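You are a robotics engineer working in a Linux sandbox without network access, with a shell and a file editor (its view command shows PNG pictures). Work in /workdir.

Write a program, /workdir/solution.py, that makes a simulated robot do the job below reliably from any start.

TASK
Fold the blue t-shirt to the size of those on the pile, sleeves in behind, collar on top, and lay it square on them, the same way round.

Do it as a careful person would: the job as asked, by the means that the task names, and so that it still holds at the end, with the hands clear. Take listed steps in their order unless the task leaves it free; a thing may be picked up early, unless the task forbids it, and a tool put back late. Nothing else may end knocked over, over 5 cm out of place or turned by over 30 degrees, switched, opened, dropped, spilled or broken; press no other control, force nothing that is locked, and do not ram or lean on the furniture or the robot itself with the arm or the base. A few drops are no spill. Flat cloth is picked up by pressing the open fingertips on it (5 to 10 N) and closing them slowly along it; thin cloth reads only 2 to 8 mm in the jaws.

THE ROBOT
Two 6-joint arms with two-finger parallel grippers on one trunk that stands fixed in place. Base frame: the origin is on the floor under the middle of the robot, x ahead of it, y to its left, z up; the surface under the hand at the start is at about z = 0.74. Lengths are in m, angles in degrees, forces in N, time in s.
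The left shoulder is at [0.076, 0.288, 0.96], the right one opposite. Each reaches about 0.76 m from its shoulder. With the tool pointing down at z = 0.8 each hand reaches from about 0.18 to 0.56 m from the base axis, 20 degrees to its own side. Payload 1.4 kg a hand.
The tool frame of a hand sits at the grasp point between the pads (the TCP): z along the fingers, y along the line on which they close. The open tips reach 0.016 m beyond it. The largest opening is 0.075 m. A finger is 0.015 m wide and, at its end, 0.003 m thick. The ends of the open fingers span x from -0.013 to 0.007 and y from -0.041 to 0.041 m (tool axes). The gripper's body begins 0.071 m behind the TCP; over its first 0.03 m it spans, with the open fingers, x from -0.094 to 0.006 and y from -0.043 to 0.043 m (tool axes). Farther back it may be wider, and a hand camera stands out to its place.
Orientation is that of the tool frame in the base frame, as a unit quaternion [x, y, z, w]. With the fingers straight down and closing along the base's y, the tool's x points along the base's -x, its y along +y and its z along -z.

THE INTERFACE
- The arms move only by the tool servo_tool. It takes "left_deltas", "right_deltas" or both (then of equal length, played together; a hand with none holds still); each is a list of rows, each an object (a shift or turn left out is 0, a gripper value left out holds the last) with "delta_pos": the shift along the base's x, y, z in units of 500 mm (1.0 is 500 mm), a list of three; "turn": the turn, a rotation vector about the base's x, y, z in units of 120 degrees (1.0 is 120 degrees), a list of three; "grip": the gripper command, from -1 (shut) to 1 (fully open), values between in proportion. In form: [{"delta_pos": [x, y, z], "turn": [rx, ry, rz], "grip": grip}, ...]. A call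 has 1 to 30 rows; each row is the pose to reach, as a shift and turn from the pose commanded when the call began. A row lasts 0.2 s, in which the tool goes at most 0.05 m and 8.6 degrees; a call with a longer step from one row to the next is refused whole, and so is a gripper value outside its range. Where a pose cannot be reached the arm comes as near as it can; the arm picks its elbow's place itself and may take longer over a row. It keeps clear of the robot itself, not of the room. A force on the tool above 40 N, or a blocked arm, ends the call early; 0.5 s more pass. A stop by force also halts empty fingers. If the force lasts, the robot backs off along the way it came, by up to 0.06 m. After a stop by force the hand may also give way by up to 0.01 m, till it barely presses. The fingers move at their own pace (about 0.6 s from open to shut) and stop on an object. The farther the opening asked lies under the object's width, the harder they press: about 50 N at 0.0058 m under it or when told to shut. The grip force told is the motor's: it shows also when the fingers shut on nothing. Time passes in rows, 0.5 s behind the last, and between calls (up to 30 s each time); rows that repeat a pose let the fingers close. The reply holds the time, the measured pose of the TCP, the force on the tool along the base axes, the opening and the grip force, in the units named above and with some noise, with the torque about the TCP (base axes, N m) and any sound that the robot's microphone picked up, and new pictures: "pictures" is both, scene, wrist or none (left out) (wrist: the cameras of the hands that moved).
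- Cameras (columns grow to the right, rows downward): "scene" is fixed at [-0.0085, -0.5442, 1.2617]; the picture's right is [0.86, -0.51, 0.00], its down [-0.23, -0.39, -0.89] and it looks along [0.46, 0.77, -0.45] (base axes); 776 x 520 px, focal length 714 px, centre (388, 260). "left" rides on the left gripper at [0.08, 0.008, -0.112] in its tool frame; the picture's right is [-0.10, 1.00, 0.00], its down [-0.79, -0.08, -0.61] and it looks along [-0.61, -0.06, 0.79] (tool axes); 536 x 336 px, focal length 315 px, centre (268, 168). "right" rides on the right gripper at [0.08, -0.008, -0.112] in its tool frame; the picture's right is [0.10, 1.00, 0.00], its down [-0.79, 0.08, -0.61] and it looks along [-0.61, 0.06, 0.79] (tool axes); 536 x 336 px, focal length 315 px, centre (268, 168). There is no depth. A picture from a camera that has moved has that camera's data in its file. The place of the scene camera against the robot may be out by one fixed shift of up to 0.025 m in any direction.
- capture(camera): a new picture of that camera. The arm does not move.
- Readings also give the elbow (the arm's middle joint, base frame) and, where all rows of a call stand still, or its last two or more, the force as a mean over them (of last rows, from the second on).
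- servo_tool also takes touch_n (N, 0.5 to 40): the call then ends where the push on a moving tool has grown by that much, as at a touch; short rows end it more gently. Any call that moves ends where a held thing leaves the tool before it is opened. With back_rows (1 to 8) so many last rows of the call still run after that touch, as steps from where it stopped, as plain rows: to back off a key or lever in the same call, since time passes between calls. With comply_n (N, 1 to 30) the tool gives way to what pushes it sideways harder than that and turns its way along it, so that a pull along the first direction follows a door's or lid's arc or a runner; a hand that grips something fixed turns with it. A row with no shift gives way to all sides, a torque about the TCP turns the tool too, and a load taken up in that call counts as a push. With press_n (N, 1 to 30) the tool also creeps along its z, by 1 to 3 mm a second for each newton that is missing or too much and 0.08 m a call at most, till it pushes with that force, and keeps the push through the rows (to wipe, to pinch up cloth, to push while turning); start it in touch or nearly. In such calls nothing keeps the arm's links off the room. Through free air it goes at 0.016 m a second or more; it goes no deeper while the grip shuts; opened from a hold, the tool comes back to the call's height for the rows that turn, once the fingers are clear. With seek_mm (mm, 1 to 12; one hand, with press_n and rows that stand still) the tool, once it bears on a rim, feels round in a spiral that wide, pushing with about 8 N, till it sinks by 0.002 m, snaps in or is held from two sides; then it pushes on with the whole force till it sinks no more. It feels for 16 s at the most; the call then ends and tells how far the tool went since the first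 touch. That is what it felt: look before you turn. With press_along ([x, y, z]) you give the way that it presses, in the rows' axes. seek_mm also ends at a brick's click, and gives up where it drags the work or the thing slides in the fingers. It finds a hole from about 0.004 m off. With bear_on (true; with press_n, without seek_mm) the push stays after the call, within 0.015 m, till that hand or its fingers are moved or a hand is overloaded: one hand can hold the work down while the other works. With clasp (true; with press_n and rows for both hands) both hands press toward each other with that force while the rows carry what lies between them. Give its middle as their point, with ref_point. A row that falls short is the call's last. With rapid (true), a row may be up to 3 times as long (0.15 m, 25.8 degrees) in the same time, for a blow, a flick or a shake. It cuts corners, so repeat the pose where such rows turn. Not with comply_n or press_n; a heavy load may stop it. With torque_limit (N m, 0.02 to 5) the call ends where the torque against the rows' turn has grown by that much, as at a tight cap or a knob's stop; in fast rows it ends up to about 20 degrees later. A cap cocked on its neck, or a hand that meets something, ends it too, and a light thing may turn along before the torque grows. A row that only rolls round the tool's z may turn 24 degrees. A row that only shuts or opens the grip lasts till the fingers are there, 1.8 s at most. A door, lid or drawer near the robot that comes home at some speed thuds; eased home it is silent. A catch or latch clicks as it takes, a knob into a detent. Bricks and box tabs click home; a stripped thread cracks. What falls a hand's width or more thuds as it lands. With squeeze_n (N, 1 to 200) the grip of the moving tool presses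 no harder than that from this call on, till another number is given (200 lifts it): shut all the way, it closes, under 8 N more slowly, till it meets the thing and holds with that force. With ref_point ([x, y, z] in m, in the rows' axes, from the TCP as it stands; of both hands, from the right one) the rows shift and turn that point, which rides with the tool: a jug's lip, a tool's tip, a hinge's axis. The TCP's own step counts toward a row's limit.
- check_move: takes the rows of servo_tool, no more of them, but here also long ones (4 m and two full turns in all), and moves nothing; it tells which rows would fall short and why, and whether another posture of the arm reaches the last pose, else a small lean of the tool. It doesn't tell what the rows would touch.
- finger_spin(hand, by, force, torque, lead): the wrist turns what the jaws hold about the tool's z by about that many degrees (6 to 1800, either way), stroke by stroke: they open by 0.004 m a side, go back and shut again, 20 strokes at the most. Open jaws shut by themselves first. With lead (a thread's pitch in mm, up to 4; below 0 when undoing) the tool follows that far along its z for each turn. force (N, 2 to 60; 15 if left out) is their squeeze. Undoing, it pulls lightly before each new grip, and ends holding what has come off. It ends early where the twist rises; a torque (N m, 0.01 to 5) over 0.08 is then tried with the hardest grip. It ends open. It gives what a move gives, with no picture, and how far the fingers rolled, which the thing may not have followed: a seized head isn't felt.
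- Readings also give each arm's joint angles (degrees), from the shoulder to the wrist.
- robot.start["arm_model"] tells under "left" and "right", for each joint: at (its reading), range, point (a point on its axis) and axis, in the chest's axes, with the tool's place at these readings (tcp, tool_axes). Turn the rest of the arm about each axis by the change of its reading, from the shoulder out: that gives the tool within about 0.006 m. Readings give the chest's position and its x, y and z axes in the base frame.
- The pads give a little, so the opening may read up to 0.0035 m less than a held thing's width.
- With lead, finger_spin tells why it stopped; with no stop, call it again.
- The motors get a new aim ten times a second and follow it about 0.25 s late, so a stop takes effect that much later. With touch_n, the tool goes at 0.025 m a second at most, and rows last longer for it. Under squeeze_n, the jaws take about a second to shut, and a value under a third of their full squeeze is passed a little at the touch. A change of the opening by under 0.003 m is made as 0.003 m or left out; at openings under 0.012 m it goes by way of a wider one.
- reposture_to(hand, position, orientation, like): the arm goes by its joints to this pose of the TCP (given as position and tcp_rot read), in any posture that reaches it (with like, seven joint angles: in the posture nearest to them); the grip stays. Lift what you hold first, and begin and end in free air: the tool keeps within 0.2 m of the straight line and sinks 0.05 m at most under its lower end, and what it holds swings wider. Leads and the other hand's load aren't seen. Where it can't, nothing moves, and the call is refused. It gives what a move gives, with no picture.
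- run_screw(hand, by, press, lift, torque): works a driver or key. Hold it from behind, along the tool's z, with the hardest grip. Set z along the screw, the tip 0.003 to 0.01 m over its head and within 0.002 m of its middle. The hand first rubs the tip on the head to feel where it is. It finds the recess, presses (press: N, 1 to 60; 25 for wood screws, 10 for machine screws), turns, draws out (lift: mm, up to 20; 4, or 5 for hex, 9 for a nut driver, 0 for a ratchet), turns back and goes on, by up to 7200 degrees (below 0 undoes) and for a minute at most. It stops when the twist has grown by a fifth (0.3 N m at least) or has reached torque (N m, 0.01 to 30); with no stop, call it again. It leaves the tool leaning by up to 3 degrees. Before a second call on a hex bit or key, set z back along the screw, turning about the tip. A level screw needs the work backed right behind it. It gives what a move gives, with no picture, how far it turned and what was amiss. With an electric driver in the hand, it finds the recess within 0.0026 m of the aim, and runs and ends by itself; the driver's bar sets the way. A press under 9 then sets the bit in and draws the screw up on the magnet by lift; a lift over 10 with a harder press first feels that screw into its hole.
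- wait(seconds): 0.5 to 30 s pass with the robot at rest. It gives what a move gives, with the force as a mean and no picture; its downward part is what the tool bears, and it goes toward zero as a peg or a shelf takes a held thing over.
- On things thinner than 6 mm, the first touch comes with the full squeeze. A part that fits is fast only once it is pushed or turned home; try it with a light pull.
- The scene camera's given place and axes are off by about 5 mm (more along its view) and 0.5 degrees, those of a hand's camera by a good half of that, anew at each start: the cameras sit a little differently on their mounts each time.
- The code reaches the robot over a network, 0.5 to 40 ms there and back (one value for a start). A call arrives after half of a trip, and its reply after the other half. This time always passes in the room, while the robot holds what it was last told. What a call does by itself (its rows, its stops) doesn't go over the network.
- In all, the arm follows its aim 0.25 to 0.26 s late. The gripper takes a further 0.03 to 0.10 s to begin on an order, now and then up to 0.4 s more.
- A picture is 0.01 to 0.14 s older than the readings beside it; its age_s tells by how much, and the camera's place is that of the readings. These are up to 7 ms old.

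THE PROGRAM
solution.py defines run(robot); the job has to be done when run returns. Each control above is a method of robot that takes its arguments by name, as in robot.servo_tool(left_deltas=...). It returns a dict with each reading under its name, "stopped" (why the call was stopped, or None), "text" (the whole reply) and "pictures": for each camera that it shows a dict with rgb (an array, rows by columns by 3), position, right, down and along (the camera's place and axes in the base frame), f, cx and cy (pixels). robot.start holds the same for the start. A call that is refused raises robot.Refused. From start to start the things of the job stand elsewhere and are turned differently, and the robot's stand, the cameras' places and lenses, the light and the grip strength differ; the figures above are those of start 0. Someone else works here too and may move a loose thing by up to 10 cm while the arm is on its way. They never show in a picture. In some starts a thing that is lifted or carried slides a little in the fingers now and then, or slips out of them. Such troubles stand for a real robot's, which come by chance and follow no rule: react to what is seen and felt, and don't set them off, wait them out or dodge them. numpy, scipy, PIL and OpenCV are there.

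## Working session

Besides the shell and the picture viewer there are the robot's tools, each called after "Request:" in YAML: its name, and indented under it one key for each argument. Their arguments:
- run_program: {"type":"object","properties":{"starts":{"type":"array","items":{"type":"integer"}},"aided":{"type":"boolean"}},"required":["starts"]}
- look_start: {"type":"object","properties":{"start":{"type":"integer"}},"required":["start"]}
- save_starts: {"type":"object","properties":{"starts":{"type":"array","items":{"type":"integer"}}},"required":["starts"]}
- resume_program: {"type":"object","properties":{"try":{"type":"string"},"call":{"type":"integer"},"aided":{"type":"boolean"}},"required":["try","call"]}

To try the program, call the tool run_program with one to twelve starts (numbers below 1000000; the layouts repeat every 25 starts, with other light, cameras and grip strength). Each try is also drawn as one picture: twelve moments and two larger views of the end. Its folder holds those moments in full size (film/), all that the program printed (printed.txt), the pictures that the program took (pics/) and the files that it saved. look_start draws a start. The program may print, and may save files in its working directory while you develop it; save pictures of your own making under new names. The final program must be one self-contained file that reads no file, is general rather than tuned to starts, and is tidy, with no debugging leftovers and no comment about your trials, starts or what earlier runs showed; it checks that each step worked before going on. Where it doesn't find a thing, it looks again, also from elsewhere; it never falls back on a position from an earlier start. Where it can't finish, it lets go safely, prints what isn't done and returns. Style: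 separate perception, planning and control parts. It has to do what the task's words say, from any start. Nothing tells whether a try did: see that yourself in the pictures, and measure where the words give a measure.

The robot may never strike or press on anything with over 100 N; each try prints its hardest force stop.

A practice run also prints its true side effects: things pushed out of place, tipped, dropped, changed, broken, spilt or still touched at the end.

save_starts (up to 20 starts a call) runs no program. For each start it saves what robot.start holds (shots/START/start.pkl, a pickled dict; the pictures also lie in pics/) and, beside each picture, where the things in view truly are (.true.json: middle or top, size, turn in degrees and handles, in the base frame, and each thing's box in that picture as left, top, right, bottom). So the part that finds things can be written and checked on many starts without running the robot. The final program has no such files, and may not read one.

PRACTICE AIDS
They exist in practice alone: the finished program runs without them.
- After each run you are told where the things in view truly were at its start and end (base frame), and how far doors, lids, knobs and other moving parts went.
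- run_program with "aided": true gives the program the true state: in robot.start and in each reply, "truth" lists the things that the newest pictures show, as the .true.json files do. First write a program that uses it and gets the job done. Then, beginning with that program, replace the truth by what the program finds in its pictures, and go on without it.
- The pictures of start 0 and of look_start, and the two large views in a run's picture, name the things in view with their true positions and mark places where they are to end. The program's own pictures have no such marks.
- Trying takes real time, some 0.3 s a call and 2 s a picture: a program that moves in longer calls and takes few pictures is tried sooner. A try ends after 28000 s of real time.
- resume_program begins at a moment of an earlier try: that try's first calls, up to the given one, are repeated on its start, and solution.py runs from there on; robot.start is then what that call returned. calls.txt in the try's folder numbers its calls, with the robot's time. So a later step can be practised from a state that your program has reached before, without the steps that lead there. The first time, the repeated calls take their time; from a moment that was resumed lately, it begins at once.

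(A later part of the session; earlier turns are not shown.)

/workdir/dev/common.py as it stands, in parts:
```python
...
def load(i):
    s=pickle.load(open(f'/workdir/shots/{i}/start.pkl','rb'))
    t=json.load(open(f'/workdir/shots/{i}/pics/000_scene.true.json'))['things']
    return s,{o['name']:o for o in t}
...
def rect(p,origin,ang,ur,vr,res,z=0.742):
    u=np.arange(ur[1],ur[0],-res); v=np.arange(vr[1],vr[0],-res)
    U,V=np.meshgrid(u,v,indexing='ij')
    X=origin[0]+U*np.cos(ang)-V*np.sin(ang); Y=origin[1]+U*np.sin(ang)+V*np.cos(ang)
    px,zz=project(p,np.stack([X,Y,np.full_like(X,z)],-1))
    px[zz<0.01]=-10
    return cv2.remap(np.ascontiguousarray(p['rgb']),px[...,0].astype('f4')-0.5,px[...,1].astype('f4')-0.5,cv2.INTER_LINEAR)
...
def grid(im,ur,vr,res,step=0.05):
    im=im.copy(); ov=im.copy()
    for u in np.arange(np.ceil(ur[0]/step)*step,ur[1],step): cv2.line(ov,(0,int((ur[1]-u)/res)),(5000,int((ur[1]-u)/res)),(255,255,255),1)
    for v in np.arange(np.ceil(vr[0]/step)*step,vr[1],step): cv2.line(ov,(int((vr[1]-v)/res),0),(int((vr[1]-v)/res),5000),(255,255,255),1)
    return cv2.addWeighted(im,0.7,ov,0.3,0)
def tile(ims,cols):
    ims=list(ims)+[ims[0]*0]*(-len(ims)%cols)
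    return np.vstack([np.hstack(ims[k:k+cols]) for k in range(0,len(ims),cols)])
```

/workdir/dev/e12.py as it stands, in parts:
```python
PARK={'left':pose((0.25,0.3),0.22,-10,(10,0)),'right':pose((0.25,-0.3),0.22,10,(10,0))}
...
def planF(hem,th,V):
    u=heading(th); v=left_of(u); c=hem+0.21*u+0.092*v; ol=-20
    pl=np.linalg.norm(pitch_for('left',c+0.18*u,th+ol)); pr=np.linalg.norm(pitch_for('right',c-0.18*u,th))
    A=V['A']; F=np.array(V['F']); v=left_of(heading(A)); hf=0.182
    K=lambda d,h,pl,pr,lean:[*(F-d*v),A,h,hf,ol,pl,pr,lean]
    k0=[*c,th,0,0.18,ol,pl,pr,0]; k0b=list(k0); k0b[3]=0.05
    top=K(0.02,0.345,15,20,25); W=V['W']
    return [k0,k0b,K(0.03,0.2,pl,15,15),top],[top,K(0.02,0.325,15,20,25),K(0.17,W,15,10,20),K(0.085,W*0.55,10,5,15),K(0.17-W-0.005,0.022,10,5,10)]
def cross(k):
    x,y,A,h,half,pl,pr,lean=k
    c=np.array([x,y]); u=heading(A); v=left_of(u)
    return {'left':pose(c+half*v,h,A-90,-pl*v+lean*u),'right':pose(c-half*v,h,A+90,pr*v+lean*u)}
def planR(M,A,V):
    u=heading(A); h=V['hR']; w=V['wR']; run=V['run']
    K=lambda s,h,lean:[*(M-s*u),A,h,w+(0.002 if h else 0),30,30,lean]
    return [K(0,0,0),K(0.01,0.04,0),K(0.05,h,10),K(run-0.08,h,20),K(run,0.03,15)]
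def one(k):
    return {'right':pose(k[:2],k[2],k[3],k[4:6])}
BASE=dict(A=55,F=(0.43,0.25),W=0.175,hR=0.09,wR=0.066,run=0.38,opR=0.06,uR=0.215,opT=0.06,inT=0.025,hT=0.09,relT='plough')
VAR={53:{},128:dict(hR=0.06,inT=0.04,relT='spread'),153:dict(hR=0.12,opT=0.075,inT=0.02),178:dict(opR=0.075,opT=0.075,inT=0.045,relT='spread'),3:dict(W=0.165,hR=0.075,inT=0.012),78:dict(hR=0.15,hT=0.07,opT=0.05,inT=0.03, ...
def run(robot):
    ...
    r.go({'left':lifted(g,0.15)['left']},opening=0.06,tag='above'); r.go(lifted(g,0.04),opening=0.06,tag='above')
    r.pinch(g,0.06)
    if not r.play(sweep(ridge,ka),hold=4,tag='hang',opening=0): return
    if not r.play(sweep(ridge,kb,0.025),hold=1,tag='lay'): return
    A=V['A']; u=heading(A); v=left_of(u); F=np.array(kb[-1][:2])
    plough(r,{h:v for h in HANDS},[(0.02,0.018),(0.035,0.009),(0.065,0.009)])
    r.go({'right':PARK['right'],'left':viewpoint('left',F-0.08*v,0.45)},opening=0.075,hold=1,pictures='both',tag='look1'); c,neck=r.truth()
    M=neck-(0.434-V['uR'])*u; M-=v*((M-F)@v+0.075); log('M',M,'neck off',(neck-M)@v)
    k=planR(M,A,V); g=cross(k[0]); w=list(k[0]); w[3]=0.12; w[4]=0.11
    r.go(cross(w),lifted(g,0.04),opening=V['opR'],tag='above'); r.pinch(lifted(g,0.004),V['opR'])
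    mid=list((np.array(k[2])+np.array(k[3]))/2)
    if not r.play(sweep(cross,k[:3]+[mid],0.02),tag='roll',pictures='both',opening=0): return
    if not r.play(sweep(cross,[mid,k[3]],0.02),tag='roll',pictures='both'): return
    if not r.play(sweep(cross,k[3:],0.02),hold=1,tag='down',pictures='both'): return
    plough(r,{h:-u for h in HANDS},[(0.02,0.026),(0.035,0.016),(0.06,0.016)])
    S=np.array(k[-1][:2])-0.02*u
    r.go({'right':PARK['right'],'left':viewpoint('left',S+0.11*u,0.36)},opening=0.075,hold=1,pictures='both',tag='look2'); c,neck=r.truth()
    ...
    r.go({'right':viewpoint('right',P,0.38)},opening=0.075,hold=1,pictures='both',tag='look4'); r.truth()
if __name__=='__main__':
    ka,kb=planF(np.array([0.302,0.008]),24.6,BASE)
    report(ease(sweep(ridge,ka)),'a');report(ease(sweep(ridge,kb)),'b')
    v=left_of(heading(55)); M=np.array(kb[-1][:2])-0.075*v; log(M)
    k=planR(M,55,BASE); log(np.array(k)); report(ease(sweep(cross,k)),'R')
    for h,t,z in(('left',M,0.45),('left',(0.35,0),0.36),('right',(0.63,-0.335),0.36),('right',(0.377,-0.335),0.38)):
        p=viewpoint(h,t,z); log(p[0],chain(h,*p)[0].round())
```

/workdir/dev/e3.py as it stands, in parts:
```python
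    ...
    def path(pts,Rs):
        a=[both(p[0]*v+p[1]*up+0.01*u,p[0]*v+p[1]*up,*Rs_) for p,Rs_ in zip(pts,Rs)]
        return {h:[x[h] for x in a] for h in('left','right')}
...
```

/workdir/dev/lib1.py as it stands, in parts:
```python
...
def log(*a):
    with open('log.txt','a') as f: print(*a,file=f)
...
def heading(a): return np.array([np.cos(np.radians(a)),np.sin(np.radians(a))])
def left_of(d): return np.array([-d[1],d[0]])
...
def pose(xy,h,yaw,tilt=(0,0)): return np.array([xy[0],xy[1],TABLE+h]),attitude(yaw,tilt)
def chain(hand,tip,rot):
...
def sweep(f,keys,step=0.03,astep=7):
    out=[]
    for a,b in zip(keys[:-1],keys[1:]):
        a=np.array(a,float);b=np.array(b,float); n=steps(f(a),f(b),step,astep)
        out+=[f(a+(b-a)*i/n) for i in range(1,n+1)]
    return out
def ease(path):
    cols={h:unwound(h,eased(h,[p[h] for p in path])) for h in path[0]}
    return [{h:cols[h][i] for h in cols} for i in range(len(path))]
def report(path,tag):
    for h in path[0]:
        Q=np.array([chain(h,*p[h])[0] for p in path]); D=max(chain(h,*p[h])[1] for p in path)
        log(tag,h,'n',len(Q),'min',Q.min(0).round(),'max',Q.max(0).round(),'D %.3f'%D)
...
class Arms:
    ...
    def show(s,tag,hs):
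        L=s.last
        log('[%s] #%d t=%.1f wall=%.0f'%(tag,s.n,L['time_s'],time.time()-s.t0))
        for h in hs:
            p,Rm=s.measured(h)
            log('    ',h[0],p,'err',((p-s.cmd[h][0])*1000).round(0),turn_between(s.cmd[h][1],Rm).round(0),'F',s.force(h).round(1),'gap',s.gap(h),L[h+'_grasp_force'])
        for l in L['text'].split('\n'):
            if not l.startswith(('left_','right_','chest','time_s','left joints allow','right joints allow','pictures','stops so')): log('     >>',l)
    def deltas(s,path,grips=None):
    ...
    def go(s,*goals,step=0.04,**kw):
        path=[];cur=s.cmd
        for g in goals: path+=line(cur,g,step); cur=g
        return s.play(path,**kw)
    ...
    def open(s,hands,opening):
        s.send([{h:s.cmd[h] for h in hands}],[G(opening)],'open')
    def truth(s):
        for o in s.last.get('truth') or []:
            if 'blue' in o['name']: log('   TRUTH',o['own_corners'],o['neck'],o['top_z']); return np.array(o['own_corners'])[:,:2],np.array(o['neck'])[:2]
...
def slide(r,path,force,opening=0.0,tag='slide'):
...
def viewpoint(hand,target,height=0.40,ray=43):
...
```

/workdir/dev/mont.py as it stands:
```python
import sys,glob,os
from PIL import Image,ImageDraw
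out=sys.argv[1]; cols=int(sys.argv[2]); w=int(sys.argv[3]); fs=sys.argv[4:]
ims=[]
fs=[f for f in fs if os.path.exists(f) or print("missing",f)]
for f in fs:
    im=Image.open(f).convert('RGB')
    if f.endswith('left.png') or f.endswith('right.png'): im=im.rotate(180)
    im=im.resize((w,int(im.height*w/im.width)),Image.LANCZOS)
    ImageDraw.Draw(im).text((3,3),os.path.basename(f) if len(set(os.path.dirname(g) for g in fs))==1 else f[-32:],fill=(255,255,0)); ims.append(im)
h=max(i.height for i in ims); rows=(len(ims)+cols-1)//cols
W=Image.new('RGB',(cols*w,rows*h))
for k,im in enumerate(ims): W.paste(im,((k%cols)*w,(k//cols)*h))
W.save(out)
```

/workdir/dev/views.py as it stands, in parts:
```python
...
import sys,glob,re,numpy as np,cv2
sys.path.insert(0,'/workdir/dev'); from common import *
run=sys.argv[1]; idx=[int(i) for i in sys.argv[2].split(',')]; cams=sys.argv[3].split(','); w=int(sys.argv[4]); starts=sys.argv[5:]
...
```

View /workdir/start0/pics/000_scene.png

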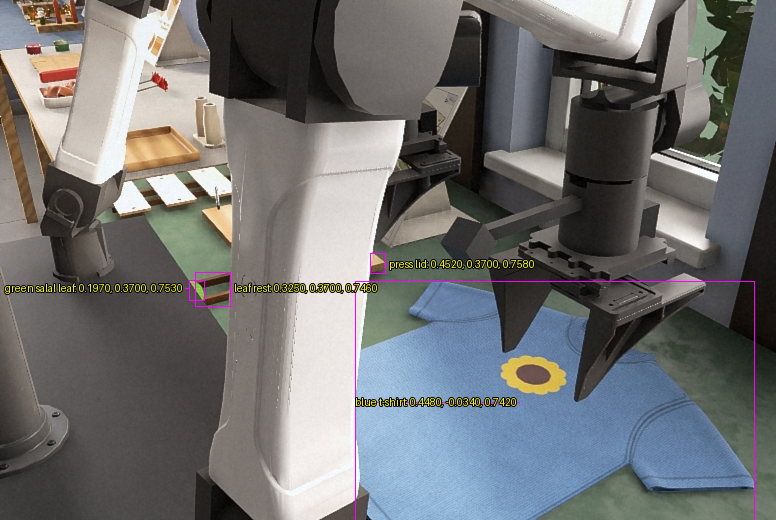

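```bash
cd /workdir; cat > /tmp/t.py <<'E'
import sys; sys.path.insert(0,'/workdir/dev'); from common import *
ims=[]
for i in (0,3,6,13,15,9,2,7):
    s,t=load(i); p=s['pictures']['scene']
    im=rect(p,(0,0),0,(0.0,1.1),(-0.8,0.6),0.0036,0.74)[...,::-1]
    im=grid(np.ascontiguousarray(im),(0,1.1),(-0.8,0.6),0.0036,0.1); cv2.putText(im,str(i),(5,20),0,0.7,(0,255,255),2); ims.append(im)
cv2.imwrite('v/a.png',tile(ims,4))
E
python /tmp/t.py
```

```text
(no output)
```

View /workdir/v/a.png

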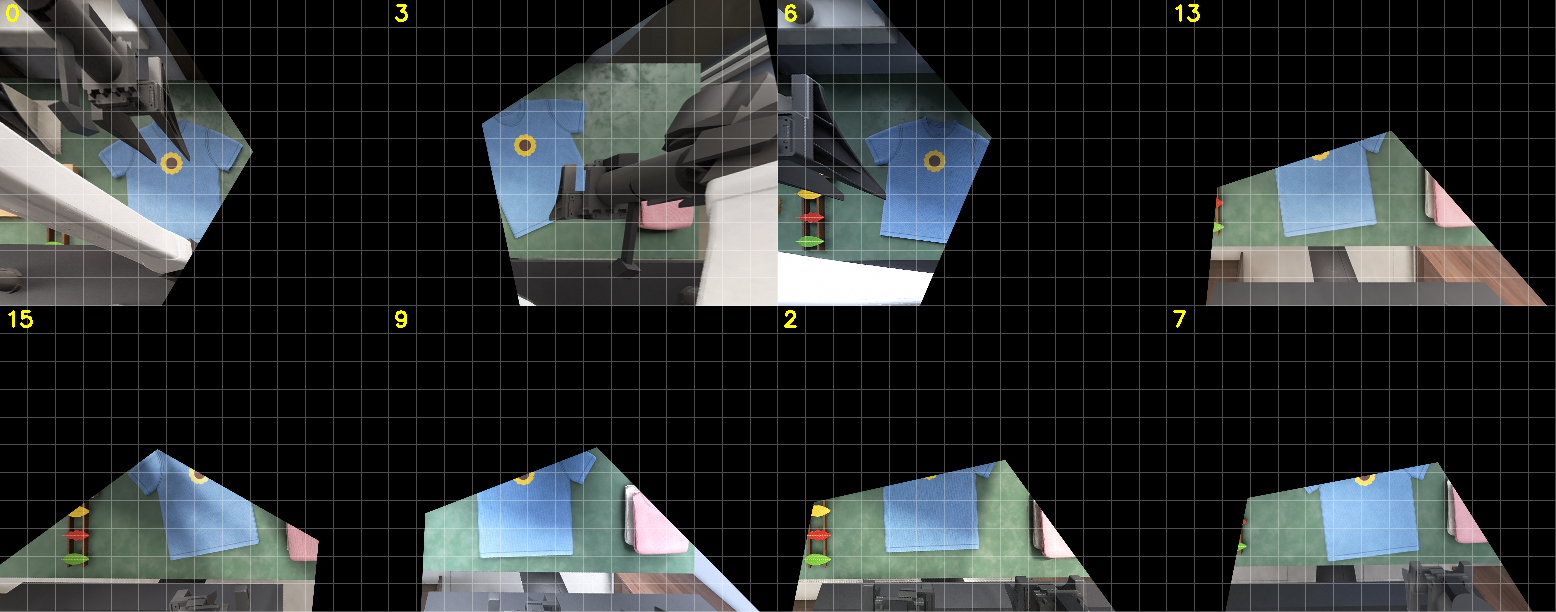

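```bash
cd /workdir; python - <<'E'
s=open('dev/e12.py').read()
s=s.replace("BASE=dict(A=55,F=(0.43,0.25),W=0.175,hR=0.09,wR=0.066,run=0.38,","BASE=dict(A=48,F=(0.365,0.11),W=0.175,hR=0.09,wR=0.066,MR=(0.55,-0.02),AR=5,")
s=s.replace("run=V['run']","run=0.415-h")
s=s.replace("""    k=planR(M,A,V); g=cross""","""    keys=[[*M,A],[*V['MR'],V['AR']]]
    slide(r,[spine(keys[0])]+sweep(spine,keys,0.015,3),4,opening=0.075)
    A=V['AR']; u=heading(A); v=left_of(u); M=np.array(V['MR'])
    r.go({'right':PARK['right'],'left':viewpoint('left',M,0.42)},opening=0.075,hold=1,pictures='both',tag='look1b'); c,neck=r.truth()
    M=M+u*((neck-M)@u-(0.434-V['uR'])); log('M',M,'neck off',(neck-M)@v)
    k=planR(M,A,V); g=cross""")
s=s.replace("def one(k):","""def spine(k):
    c=np.array(k[:2]); u=heading(k[2]); v=left_of(u)
    return {'left':pose(c+0.12*u,0.008,-25,25*heading(-25)),'right':pose(c-0.12*u,0.008,50,20*heading(50))}
def one(k):""")
s=s[:s.index("if __name__")]+"""if __name__=='__main__':
    ka,kb=planF(np.array([0.302,0.008]),24.6,BASE)
    report(ease(sweep(ridge,ka)),'a');report(ease(sweep(ridge,kb)),'b')
    v=left_of(heading(48)); M=np.array(kb[-1][:2])-0.075*v; log(M)
    report(ease(sweep(spine,[[*M,48],[*BASE['MR'],BASE['AR']]])),'slide')
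    k=planR(np.array(BASE['MR']),BASE['AR'],BASE); log(np.array(k)); report(ease([cross(k[0])]+sweep(cross,k)),'R')
    for h,t,z in(('left',M,0.45),('left',BASE['MR'],0.42),('left',(0.33,-0.05),0.36),('right',(0.63,-0.335),0.36),('right',(0.377,-0.335),0.38)):
        p=viewpoint(h,t,z); log(p[0],chain(h,*p)[0].round())
"""
open('dev/e12.py','w').write(s)
E
cat dev/lib1.py dev/e12.py > solution.py; rm -f log.txt; python solution.py; cat log.txt
```

```text
   ease right [0 0 0 0 0 0 0 0 0 0 0 0 0 3 6]
a left n 15 min [ -8.  18.  41.  42.  -8. -35.] max [-3. 68. 89. 70.  3. -9.] D 0.501
a right n 15 min [ 57.   7.  51.  58. -30.  10.] max [ 67.  63. 101.  82.   0.  33.] D 0.489
   ease right [2 0 0 0 0 0 0 0 0 0 0 0 0 0 0 0 0 0]
b left n 18 min [-14.  18.  41.  23.  -8. -42.] max [ -3.  54. 102.  64.   1. -31.] D 0.502
b right n 18 min [ 38.   7.  74.  34. -30. -12.] max [ 67.  34. 110.  82. -11.  16.] D 0.446
[0.413 0.067]
   ease left [ 0  3  6  9 12 15 18 21 24]
slide left n 9 min [-27.  46.  44.  10.  -3.  -2.] max [-19.  77.  93.  16.   1.   5.] D 0.499
slide right n 9 min [ 35.  34.  94.  12.   2. -14.] max [ 44.  45. 115.  22.   5.  -6.] D 0.395
[[ 0.55  -0.02   5.     0.     0.066 30.    30.     0.   ]
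 [ 0.54  -0.021  5.     0.04   0.068 30.    30.     0.   ]
 [ 0.5   -0.024  5.     0.09   0.068 30.    30.    10.   ]
 [ 0.306 -0.041  5.     0.09   0.068 30.    30.    20.   ]
 [ 0.226 -0.048  5.     0.03   0.068 30.    30.    15.   ]]
R left n 17 min [-65.   7.  56. -14. -26.  21.] max [-23.  66. 148.  46.   4.  59.] D 0.482
R right n 17 min [ 18.  -4.  45. -14.  13. -75.] max [ 45.  71. 164.  59.  29. -47.] D 0.497
[0.343 0.147 1.049] [-57.  11.  93.  82.  46.  56.]
[0.464 0.071 1.024] [-50.  38.  61.  75.  47.  67.]
[ 0.342 -0.018  0.952] [-69.  42.  67.  81.  42.  67.]
[ 0.555 -0.359  0.959] [ 12.  51.  51.  74. -46. -69.]
[ 0.374 -0.364  0.972] [ 16.  23.  94.  82. -39. -61.]
```

```bash
cd /workdir; sed -i "s/pose(c+0.12\*u,0.008,-25/pose(c+0.09*u,0.008,-25/; s/pose(c-0.12\*u,0.008,50/pose(c-0.13*u,0.008,50/" dev/e12.py; cat dev/lib1.py dev/e12.py > solution.py
```

```text
(no output)
```

Request:
run_program:
  starts: [53,128,153,178,3,78,203,228]
  aided: true

```text
start 53: the program ran to its end; ended at 68 s after 22 calls; force stops 0; side effects: tee is still touched; picture: runs/018_start53/film.png
truly, at the start (base frame, m): blue t-shirt middle [0.513, 0.104, 0.742], its own corners (two of the hem, then the upper outer ends) [[0.233, 0.159, 0.742], [0.371, -0.144, 0.742], [0.722, -0.078, 0.743], [0.512, 0.381, 0.743]], the middle of its top edge [0.697, 0.188, 0.742], 100% lying open; folded pink t-shirt middle [0.377, -0.335, 0.771], turned -89.0 degrees; folded cream t-shirt middle [0.387, -0.331, 0.75], turned -91.0 degrees; red oak leaf middle [0.332, 0.52, 0.753], turned -90.0 degrees; leaf rest middle [0.375, 0.52, 0.746], turned -90.0 degrees; green salal leaf middle [0.247, 0.52, 0.753], turned -90.0 degrees; yellow beech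 leaf middle [0.417, 0.52, 0.753], turned -90.0 degrees; press lid middle [0.502, 0.52, 0.758], turned -90.0 degrees
truly, at the end (base frame, m): blue t-shirt middle [0.292, -0.043, 0.761], its own corners (two of the hem, then the upper outer ends) [[0.233, -0.018, 0.742], [0.254, -0.121, 0.741], [0.331, -0.012, 0.741], [0.364, -0.036, 0.745]], the middle of its top edge [0.429, -0.001, 0.742], 31% lying open; folded pink t-shirt middle [0.377, -0.335, 0.771], turned -89.0 degrees; folded cream t-shirt middle [0.387, -0.331, 0.75], turned -91.0 degrees

start 128: the program ran to its end; ended at 67 s after 21 calls; force stops 0; side effects: tee is still touched; picture: runs/018_start128/film.png
truly, at the start (base frame, m): blue t-shirt middle [0.513, 0.104, 0.742], its own corners (two of the hem, then the upper outer ends) [[0.233, 0.159, 0.742], [0.371, -0.144, 0.742], [0.722, -0.078, 0.743], [0.512, 0.381, 0.743]], the middle of its top edge [0.697, 0.188, 0.742], 100% lying open; folded pink t-shirt middle [0.377, -0.335, 0.771], turned -89.0 degrees; folded cream t-shirt middle [0.387, -0.331, 0.75], turned -91.0 degrees; red oak leaf middle [0.332, 0.52, 0.753], turned -90.0 degrees; green salal leaf middle [0.247, 0.52, 0.753], turned -90.0 degrees; leaf rest middle [0.375, 0.52, 0.746], turned -90.0 degrees; yellow beech leaf middle [0.417, 0.52, 0.753], turned -90.0 degrees; press lid middle [0.502, 0.52, 0.758], turned -90.0 degrees
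truly, at the end (base frame, m): blue t-shirt middle [0.305, -0.027, 0.763], its own corners (two of the hem, then the upper outer ends) [[0.252, -0.037, 0.742], [0.283, -0.113, 0.741], [0.335, 0.005, 0.741], [0.374, -0.034, 0.745]], the middle of its top edge [0.442, -0.005, 0.742], 31% lying open; folded pink t-shirt middle [0.377, -0.335, 0.771], turned -89.0 degrees; folded cream t-shirt middle [0.387, -0.331, 0.75], turned -91.0 degrees

start 153: the program ran to its end; ended at 139 s after 41 calls; force stops 0; side effects: none; picture: runs/018_start153/film.png
truly, at the start (base frame, m): blue t-shirt middle [0.513, 0.104, 0.742], its own corners (two of the hem, then the upper outer ends) [[0.233, 0.159, 0.742], [0.371, -0.144, 0.742], [0.722, -0.078, 0.743], [0.512, 0.381, 0.743]], the middle of its top edge [0.697, 0.188, 0.742], 100% lying open; folded pink t-shirt middle [0.377, -0.335, 0.771], turned -89.0 degrees; folded cream t-shirt middle [0.387, -0.331, 0.75], turned -91.0 degrees; red oak leaf middle [0.332, 0.52, 0.753], turned -90.0 degrees; leaf rest middle [0.375, 0.52, 0.746], turned -90.0 degrees; green salal leaf middle [0.247, 0.52, 0.753], turned -90.0 degrees; press lid middle [0.502, 0.52, 0.758], turned -90.0 degrees
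truly, at the end (base frame, m): blue t-shirt middle [0.325, -0.35, 0.788], its own corners (two of the hem, then the upper outer ends) [[0.391, -0.321, 0.792], [0.411, -0.403, 0.786], [0.376, -0.312, 0.792], [0.382, -0.341, 0.794]], the middle of its top edge [0.438, -0.335, 0.783], 31% lying open; folded pink t-shirt middle [0.377, -0.335, 0.771], turned -89.0 degrees; folded cream t-shirt middle [0.387, -0.331, 0.75], turned -91.0 degrees; green salal leaf middle [0.247, 0.52, 0.753], turned -90.0 degrees; red oak leaf middle [0.332, 0.52, 0.753], turned -90.0 degrees; leaf rest middle [0.375, 0.52, 0.746], turned -90.0 degrees

start 178: the program ran to its end; ended at 66 s after 21 calls; force stops 0; side effects: tee is still touched; picture: runs/018_start178/film.png
truly, at the start (base frame, m): blue t-shirt middle [0.513, 0.104, 0.742], its own corners (two of the hem, then the upper outer ends) [[0.233, 0.159, 0.742], [0.371, -0.144, 0.742], [0.722, -0.078, 0.743], [0.512, 0.381, 0.743]], the middle of its top edge [0.697, 0.188, 0.742], 100% lying open; folded pink t-shirt middle [0.377, -0.335, 0.771], turned -89.0 degrees; folded cream t-shirt middle [0.387, -0.33, 0.75], turned -91.0 degrees; red oak leaf middle [0.332, 0.52, 0.753], turned -90.0 degrees; leaf rest middle [0.374, 0.52, 0.746], turned -90.0 degrees; yellow beech leaf middle [0.417, 0.52, 0.753], turned -90.0 degrees; green salal leaf middle [0.247, 0.52, 0.753], turned -90.0 degrees; press lid middle [0.502, 0.52, 0.758], turned -90.0 degrees
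truly, at the end (base frame, m): blue t-shirt middle [0.286, -0.037, 0.761], its own corners (two of the hem, then the upper outer ends) [[0.232, -0.027, 0.742], [0.287, -0.136, 0.741], [0.327, -0.004, 0.741], [0.347, -0.038, 0.745]], the middle of its top edge [0.419, -0.008, 0.742], 32% lying open; folded pink t-shirt middle [0.377, -0.335, 0.771], turned -89.0 degrees; folded cream t-shirt middle [0.387, -0.33, 0.75], turned -91.0 degrees

start 3: the program ran to its end; ended at 76 s after 21 calls; force stops 0; side effects: tee is still touched; picture: runs/018_start3/film.png
truly, at the start (base frame, m): blue t-shirt middle [0.513, 0.104, 0.742], its own corners (two of the hem, then the upper outer ends) [[0.233, 0.159, 0.742], [0.371, -0.144, 0.742], [0.722, -0.078, 0.743], [0.512, 0.381, 0.743]], the middle of its top edge [0.697, 0.188, 0.742], 100% lying open; folded pink t-shirt middle [0.377, -0.335, 0.771], turned -89.0 degrees; folded cream t-shirt middle [0.387, -0.331, 0.75], turned -91.0 degrees
truly, at the end (base frame, m): blue t-shirt middle [0.304, -0.027, 0.768], its own corners (two of the hem, then the upper outer ends) [[0.206, -0.039, 0.742], [0.234, -0.103, 0.743], [0.33, 0.02, 0.741], [0.372, -0.03, 0.747]], the middle of its top edge [0.431, 0.027, 0.742], 29% lying open; folded pink t-shirt middle [0.377, -0.335, 0.771], turned -89.0 degrees; folded cream t-shirt middle [0.387, -0.331, 0.75], turned -91.0 degrees

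start 78: the program ran to its end; ended at 123 s after 42 calls; force stops 0; side effects: none; picture: runs/018_start78/film.png
truly, at the start (base frame, m): blue t-shirt middle [0.513, 0.104, 0.742], its own corners (two of the hem, then the upper outer ends) [[0.233, 0.159, 0.742], [0.371, -0.144, 0.742], [0.722, -0.078, 0.743], [0.512, 0.381, 0.743]], the middle of its top edge [0.697, 0.188, 0.742], 100% lying open; folded pink t-shirt middle [0.377, -0.335, 0.771], turned -89.0 degrees; folded cream t-shirt middle [0.387, -0.33, 0.75], turned -91.0 degrees; green salal leaf middle [0.247, 0.52, 0.753], turned -90.0 degrees; leaf rest middle [0.374, 0.52, 0.746], turned -90.0 degrees; yellow beech leaf middle [0.417, 0.52, 0.753], turned -90.0 degrees; press lid middle [0.502, 0.52, 0.758], turned -90.0 degrees
truly, at the end (base frame, m): blue t-shirt middle [0.628, -0.333, 0.755], its own corners (two of the hem, then the upper outer ends) [[0.596, -0.335, 0.741], [0.651, -0.438, 0.742], [0.77, -0.258, 0.742], [0.639, -0.327, 0.742]], the middle of its top edge [0.708, -0.273, 0.75], 31% lying open; folded pink t-shirt middle [0.376, -0.335, 0.771], turned -88.0 degrees; folded cream t-shirt middle [0.386, -0.33, 0.75], turned -91.0 degrees; green salal leaf middle [0.247, 0.52, 0.753], turned -90.0 degrees; leaf rest middle [0.374, 0.52, 0.746], turned -90.0 degrees

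start 203: the program ran to its end; ended at 68 s after 21 calls; force stops 0; side effects: tee is still touched; picture: runs/018_start203/film.png
truly, at the start (base frame, m): blue t-shirt middle [0.513, 0.104, 0.742], its own corners (two of the hem, then the upper outer ends) [[0.233, 0.159, 0.742], [0.371, -0.144, 0.742], [0.722, -0.078, 0.743], [0.512, 0.381, 0.743]], the middle of its top edge [0.697, 0.188, 0.742], 100% lying open; folded pink t-shirt middle [0.377, -0.335, 0.771], turned -89.0 degrees; leaf rest middle [0.375, 0.52, 0.746], turned -90.0 degrees; yellow beech leaf middle [0.417, 0.52, 0.753], turned -90.0 degrees; folded cream t-shirt middle [0.387, -0.331, 0.75], turned -91.0 degrees; press lid middle [0.502, 0.52, 0.758], turned -90.0 degrees
truly, at the end (base frame, m): blue t-shirt middle [0.299, -0.032, 0.759], its own corners (two of the hem, then the upper outer ends) [[0.294, -0.035, 0.741], [0.305, -0.115, 0.741], [0.332, -0.008, 0.741], [0.366, -0.03, 0.745]], the middle of its top edge [0.431, -0.007, 0.742], 31% lying open; folded cream t-shirt middle [0.387, -0.331, 0.75], turned -91.0 degrees; folded pink t-shirt middle [0.377, -0.335, 0.771], turned -89.0 degrees

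start 228: the program ran to its end; ended at 71 s after 21 calls; force stops 0; side effects: tee is still touched; picture: runs/018_start228/film.png
truly, at the start (base frame, m): blue t-shirt middle [0.513, 0.104, 0.742], its own corners (two of the hem, then the upper outer ends) [[0.233, 0.159, 0.742], [0.371, -0.144, 0.742], [0.722, -0.078, 0.743], [0.512, 0.381, 0.743]], the middle of its top edge [0.697, 0.188, 0.742], 100% lying open; red oak leaf middle [0.332, 0.52, 0.753], turned -90.0 degrees; yellow beech leaf middle [0.417, 0.52, 0.753], turned -90.0 degrees; leaf rest middle [0.374, 0.52, 0.746], turned -90.0 degrees; press lid middle [0.502, 0.52, 0.758], turned -90.0 degrees; green salal leaf middle [0.247, 0.52, 0.753], turned -90.0 degrees; folded pink t-shirt middle [0.377, -0.335, 0.771], turned -89.0 degrees; folded cream t-shirt middle [0.387, -0.33, 0.75], turned -91.0 degrees
truly, at the end (base frame, m): blue t-shirt middle [0.305, -0.032, 0.76], its own corners (two of the hem, then the upper outer ends) [[0.247, -0.047, 0.742], [0.293, -0.148, 0.741], [0.354, -0.007, 0.741], [0.384, -0.031, 0.745]], the middle of its top edge [0.444, -0.018, 0.742], 31% lying open; folded pink t-shirt middle [0.377, -0.335, 0.771], turned -89.0 degrees; folded cream t-shirt middle [0.387, -0.33, 0.75], turned -91.0 degrees
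```

```bash
cd /workdir; tail -25 runs/018_start53/log.txt; ls runs/018_start153/pics | grep png | tr '\n' ' '
```

```text
     l [0.463 0.072 1.015] err [-1.  1. -8.] [1. 1. 0.] F [-1.4  4.2 -3.1] gap 0.075 0.1
   TRUTH [[0.355, -0.027, 0.742], [0.412, -0.119, 0.742], [0.643, 0.021, 0.744], [0.687, 0.008, 0.746]] [0.744, 0.054, 0.742] 0.775
M [ 0.531 -0.022] neck off 0.05681019356574349
[above] #16 t=49.2 wall=300
     l [0.526 0.046 0.787] err [1. 2. 7.] [-0. -0. -0.] F [-5.   1.6  1.1] gap 0.06 0.0
     r [ 0.537 -0.089  0.782] err [ 1. -1.  2.] [ 0. -0.  0.] F [10.1  1.6 -0.4] gap 0.0597 0.1
[press] #17 t=52.3 wall=320
     l [0.517 0.048 0.737] err [12. -7. 23.] [-2. -3. -0.] F [0.5 0.7 4.8] gap 0.06 0.0
     r [ 0.536 -0.089  0.747] err [18.  7. 31.] [ 2. -4.  0.] F [-2.6 -1.   8.4] gap 0.0595 0.0
[press+] #18 t=53.9 wall=331
     l [0.517 0.049 0.736] err [ 18. -10.  33.] [-3. -4. -0.] F [-3.2  2.1  8.5] gap 0.06 0.0
     r [ 0.536 -0.089  0.747] err [18.  7. 31.] [ 2. -4.  0.] F [-2.4 -1.   8.2] gap 0.0595 0.2
[close] #19 t=62.2 wall=396
     l [0.518 0.046 0.735] err [ 19. -13.  32.] [-3. -4. -0.] F [-1.9  1.9  8.1] gap 0.0076 10.0
     r [ 0.542 -0.086  0.746] err [23. 10. 29.] [ 3. -5.  0.] F [-1.5 -0.8  6.2] gap 0.0039 49.8
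[roll] #20 t=65.4 wall=421
     l [0.377 0.035 0.829] err [-1.  2. -1.] [ 1.  1. -0.] F [ 3.5 -1.6 -0.5] gap 0.0073 8.6
     r [ 0.387 -0.103  0.826] err [-2. -1. -4.] [-0.  1.  0.] F [ 3.6  0.8 -0.8] gap 0.0037 49.7
[roll] #21 t=66.9 wall=433
     l [0.28  0.026 0.83 ] err [-1.  2. -0.] [ 1.  1. -1.] F [ 3.  -2.8 -0.9] gap 0.0073 8.7
     r [ 0.29  -0.112  0.827] err [-3. -1. -3.] [-0.  1.  0.] F [ 5.3  1.7 -0.5] gap 0.0037 50.0
[down] #22 t=68.3 wall=445
     l [0.229 0.021 0.794] err [28.  3. 24.] [ 0. -2. -0.] F [0.9 0.5 1.2] gap 0.0073 8.0
     r [ 0.229 -0.117  0.783] err [16.  1. 13.] [ 0. -1. -0.] F [-2.  -2.2  0.2] gap 0.0037 49.9
     >> left hand out of reach, approached as far as the arm can: row 4 (row 4: the arm would meet the robot's body; short by 0.014 m and 1.0 degrees)
000_left.png 000_right.png 000_scene.png 013_left.png 013_right.png 013_scene.png 020_left.png 020_right.png 020_scene.png 026_left.png 026_right.png 026_scene.png 027_left.png 027_right.png 027_scene.png 028_left.png 028_right.png 028_scene.png 032_left.png 032_right.png 032_scene.png 041_right.png 041_scene.png 047_right.png 047_scene.png 048_right.png 048_scene.png 053_right.png 053_scene.png 
```

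View /workdir/runs/018_start153/film.png

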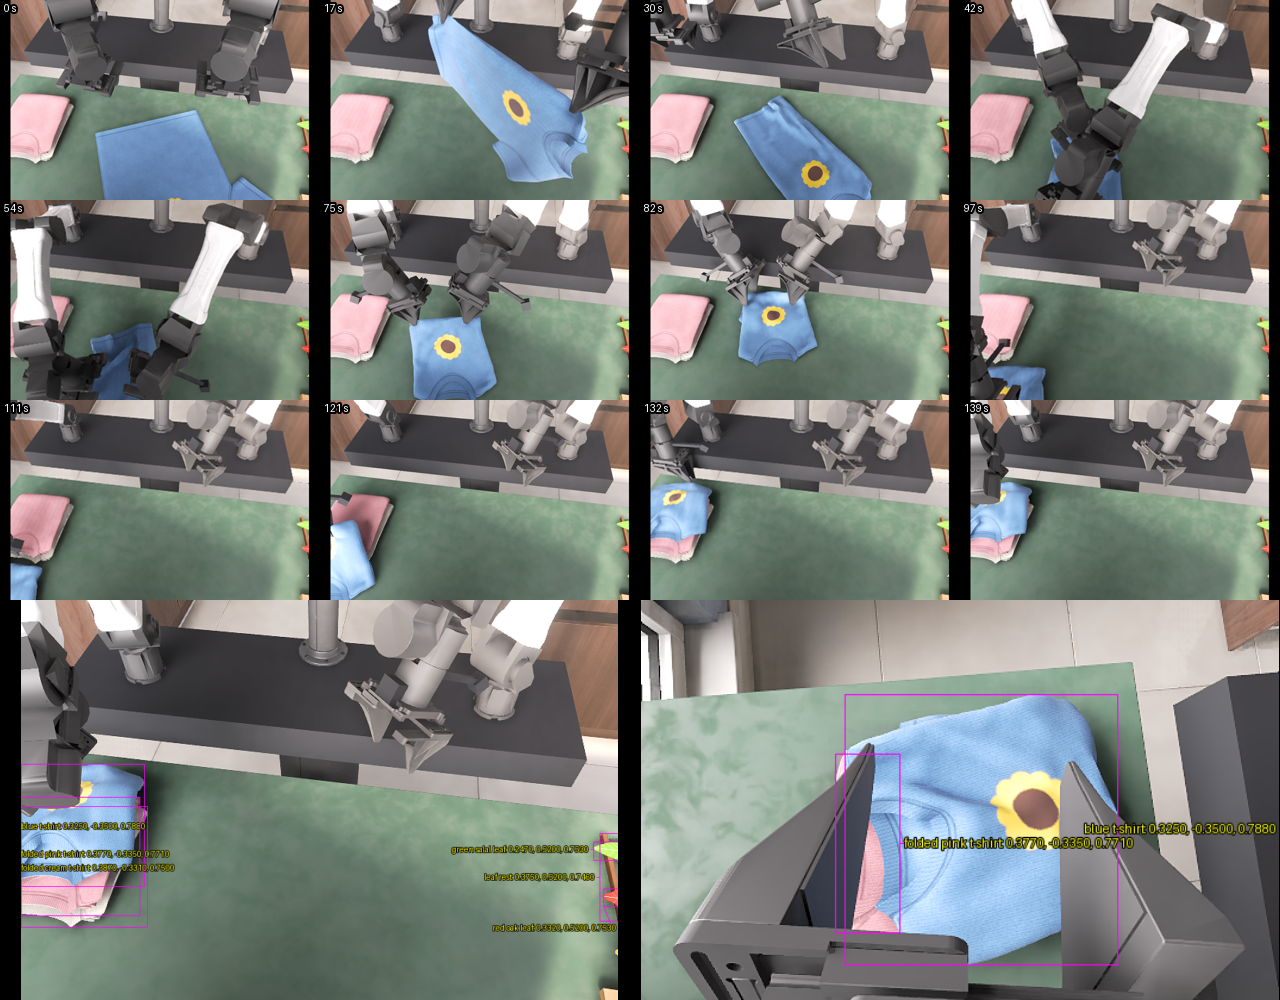

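```bash
cd /workdir; R=runs/018_start; python dev/mont.py v/a.png 4 400 ${R}153/pics/013_left.png ${R}153/pics/020_left.png ${R}153/pics/032_left.png ${R}153/pics/041_right.png ${R}78/pics/01?_left.png ${R}78/pics/020_left.png $(ls ${R}78/pics/*_left.png | tail -1) $(ls ${R}78/pics/*_right.png | tail -4 | head -1) ${R}153/pics/026_scene.png ${R}153/pics/027_scene.png ${R}153/pics/028_scene.png ${R}153/pics/032_scene.png ${R}153/pics/041_scene.png ${R}153/pics/047_scene.png ${R}153/pics/048_scene.png ${R}153/pics/053_scene.png; grep -A3 -E "close|TRUTH" ${R}153/log.txt | grep -E "TRUTH|gap|close" | cut -c1-170
```

```text
   TRUTH [[0.233, 0.159, 0.742], [0.371, -0.144, 0.742], [0.722, -0.078, 0.743], [0.512, 0.381, 0.743]] [0.697, 0.188, 0.742] 0.748
     l [0.616 0.249 0.893] err [-3. -4.  3.] [-0.  1. -0.] F [5.2 0.6 2.2] gap 0.0601 0.0
[close] #4 t=12.1 wall=71
     l [0.617 0.254 0.736] err [22. -1. 30.] [-0. -5. -0.] F [ 7.4 -0.4  6.9] gap 0.0031 49.8
     r [0.291 0.106 0.743] err [ 6. 13. 26.] [ 3. -1. -0.] F [1.4 2.2 7.7] gap 0.0037 49.5
   TRUTH [[0.255, -0.071, 0.742], [0.299, -0.124, 0.742], [0.475, 0.155, 0.741], [0.521, 0.148, 0.745]] [0.563, 0.215, 0.742] 0.77
   TRUTH [[0.336, -0.033, 0.742], [0.377, -0.106, 0.742], [0.646, 0.026, 0.741], [0.68, -0.001, 0.745]] [0.749, 0.035, 0.742] 0.769
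     l [0.525 0.045 0.782] err [-3.  1.  2.] [ 0.  0. -0.] F [-5.7  3.8  0.4] gap 0.0601 0.0
[close] #18 t=71.5 wall=466
     l [0.521 0.042 0.737] err [ 13. -13.  23.] [-3. -3. -0.] F [-0.6 -0.2  5.1] gap 0.0066 20.9
     r [ 0.54  -0.084  0.747] err [18. 11. 31.] [ 3. -5.  0.] F [-1.8 -0.6  6.2] gap 0.0081 13.6
   TRUTH [[0.288, -0.013, 0.741], [0.288, -0.095, 0.741], [0.354, 0.002, 0.741], [0.368, -0.02, 0.745]] [0.433, -0.004, 0.742] 0.788
     l [0.221 0.16  0.861] err [ -29. -140.  -99.] [ -6. -11. -37.] F [-2.3 -0.1 -4.1] gap 0.0746 0.1
   TRUTH [[0.593, -0.313, 0.741], [0.589, -0.397, 0.741], [0.66, -0.302, 0.741], [0.673, -0.327, 0.745]] [0.74, -0.313, 0.742] 0.78
     r [ 0.53  -0.318  0.788] err [-15.  -5. -12.] [ 0. -3.  1.] F [ 7.5 -0.9 -0.8] gap 0.075 0.1
[close] #35 t=118.2 wall=673
     r [ 0.549 -0.317  0.743] err [20. -4. 20.] [  2. -10.  -0.] F [1.6 0.2 7.6] gap 0.0066 39.9
     r [ 0.449 -0.338  0.82 ] err [-12.  -3. -10.] [ 1. -3.  0.] F [ 4.6 -0.8 -0.6] gap 0.0064 39.7
   TRUTH [[0.391, -0.321, 0.792], [0.411, -0.403, 0.786], [0.376, -0.312, 0.792], [0.382, -0.341, 0.794]] [0.438, -0.335, 0.783] 0.811
```

View /workdir/v/a.png

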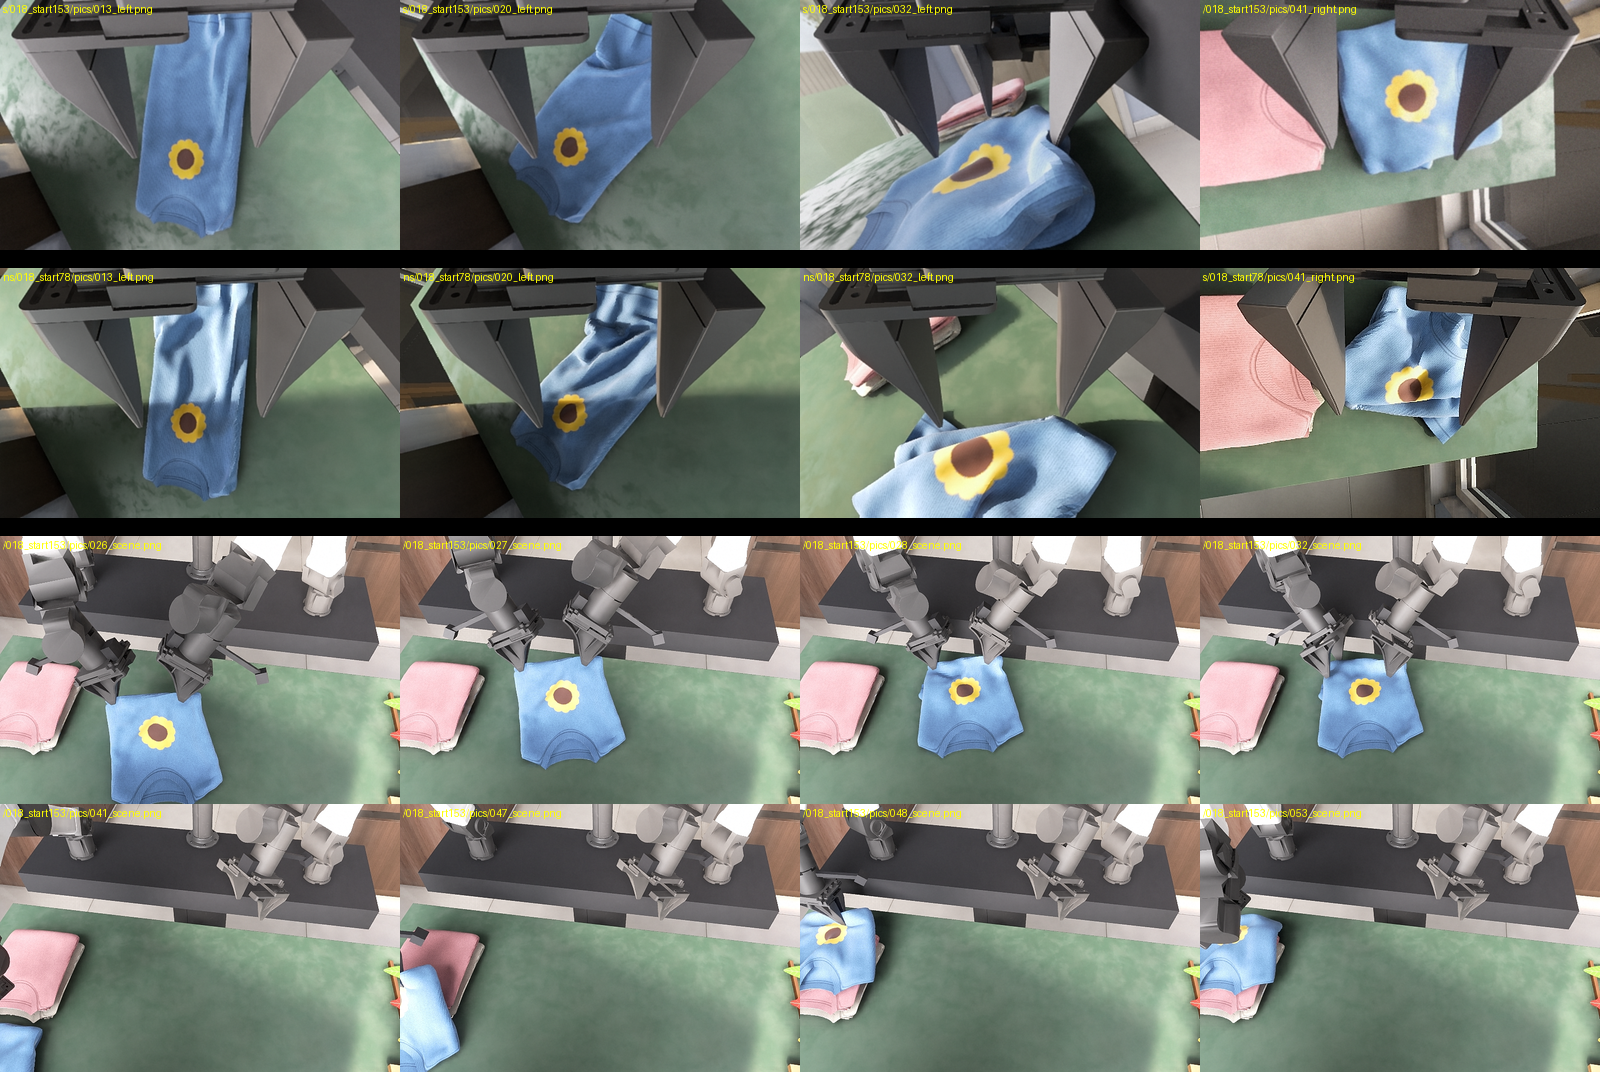

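```bash
cd /workdir; ls runs | cut -d_ -f1 | uniq -c | tr '\n' ' '; echo; sed -n 1,200p dev/e5.py | cut -c1-220 | tail -45; ls runs | grep -E "^00[6-9]|^010" | tr '\n' ' '
```

```text
      1 002       1 004       2 005       1 006       3 007       8 008       8 009       8 010       6 011       1 012       6 013      12 014      12 015       1 016       6 017       8 018 
    k0,k1,k2,k2b,k3,k4,k5=plan(C,yaw,pl,pr,hf,A,F)
    if not r.play(dense(ridge,[k0,k1,k2]),hold=4,tag='hang'): return
    if not r.play(dense(ridge,[k2,k2b,k3,k4,k5],0.025),hold=1,tag='down'): return
    r.rows({h:[(*r.cmd[h],G(0.02))] for h in HS},'open')
    u,v=uv(A)
    k6=list(k5); k6[0]+=0.015*v[0];k6[1]+=0.015*v[1];k6[3]+=0.05; k7=list(k6); k7[3]+=0.1
    r.play(dense(ridge,[k5,k6,k7]),tag='away')
    r.go({'left':((0.25,0.25,1.0),orient(-20,10)),'right':((0.25,-0.15,1.0),orient(20,10))},grip=G(op2),hold=1,pictures='both'); o=r.truth()
    M=np.array(o['neck'])-(0.434-0.218)*u; M-=v*((M-F)@v+0.088); log('M',M)
    k=plan2(M,A,half)
    at=lambda h:cross([*k[0][:3],h,*k[0][4:]])
    a=cross([*k[0][:3],0.12,*k[0][4:7],0.11])
    r.go(a,tag='above');r.go(at(0.04),hold=1,tag='above'); r.go(at(-0.008),step=0.015,hold=3,tag='press')
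    if r.short: return
    pinch(r,HS,op2,f2)
    r.go(at(0.06),step=0.02,grip=-1,tag='lift',pictures='both')
    if not r.play(dense(cross,k[:3],0.025),hold=3,tag='half',pictures='both'): return
    r.truth()
    if not r.play(dense(cross,k[2:],0.02),hold=1,tag='down',pictures='both'): return
    r.rows({h:[(*r.cmd[h],G(0.03))] for h in HS},'open')
    k6=list(k[-1]);k6[0]-=0.01;k6[3]+=0.08;k6[7]+=0.04
    r.play(dense(cross,[k[-1],k6]),tag='away')
    r.go({'left':((0.25,0.2,1.0),orient(-30,10)),'right':((0.25,-0.15,1.0),orient(30,10))},grip=1,hold=1,tag='packet',pictures='both'); o=r.truth()
    u,v=uv(B); K=E-0.215*u; K=K+u*((np.array(o['neck'])-K)@u-0.222)+u*0.028
    P=np.array([0.377,-0.335]); k=plan3(K,P,lean,style)
    at=lambda h:one([*k[0][:2],h,*k[0][3:]])
    r.go(at(0.06),hold=1,tag='above'); r.go(at(-0.008),step=0.015,hold=3,tag='press',pictures='wrist')
    pinch(r,['right'],0.075,9)
    r.go(at(0.05),step=0.02,grip=-1,tag='lift',pictures='both')
    if not r.play(dense(one,k[:4],0.025),hold=3,tag='carry',pictures='both'): return
    r.truth()
    if not r.play(dense(one,k[3:],0.02),hold=1,tag='down',pictures='both'): return
    r.rows({'right':[(*r.cmd['right'],G(0.03))]},'open')
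    k6=list(k[-1]);k6[0]-=0.03;k6[2]+=0.06
    r.play(dense(one,[k[-1],k6]),tag='away')
    r.go({'right':((0.2,-0.335,1.02),orient(0,10))},grip=1,hold=1,pictures='both'); r.truth()
if __name__=='__main__':
    s0=pickle.load(open('/workdir/shots/3/start.pkl','rb')); arms={h:Arm(s0['arm_model'][h]) for h in HS}
    u,v=uv(24.6); C=np.array([0.302,0.008,0])+0.215*u+0.088*v
    A,F=(48,np.array([0.365,0.09,0]))
    k=plan(C,24.6,35,5,0.183,A,F)
    ikcheck(arms,dense(ridge,k[:3])); ikcheck(arms,dense(ridge,k[2:]))
    M=F-0.088*uv(A)[1]
    ikcheck(arms,dense(cross,plan2(M,A,0.062)),'two')
    for s in('hang','drag'): ikcheck(arms,dense(one,plan3(E-0.19*uv(B)[0],[0.377,-0.335],8,s)),'one')
006_start4 007_start28 007_start3 007_start53 008_start103 008_start128 008_start153 008_start178 008_start28 008_start3 008_start53 008_start78 009_start128 009_start153 009_start178 009_start203 009_start228 009_start3 009_start53 009_start78 010_start128 010_start153 010_start178 010_start203 010_start228 010_start3 010_start53 010_start78 
```

```bash
cd /workdir; R=runs/010_start; ls ${R}153/pics | grep scene.png | tr '\n' ' '; python - <<'E'
import cv2,glob,numpy as np,sys
sys.path.insert(0,'dev'); from common import tile
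ims=[]
for s in (53,128,153,178):
    fs=sorted(glob.glob(f'runs/010_start{s}/pics/*_scene.png'))
    for f in fs[3:7]:
        im=cv2.resize(cv2.imread(f),(400,268),interpolation=cv2.INTER_AREA); cv2.putText(im,f[9:],(3,14),0,0.5,(0,255,255),1); ims.append(im)
cv2.imwrite('v/a.png',tile(ims,4))
E
```

```text
000_scene.png 015_scene.png 025_scene.png 026_scene.png 027_scene.png 030_scene.png 036_scene.png 037_scene.png 038_scene.png 041_scene.png 
```

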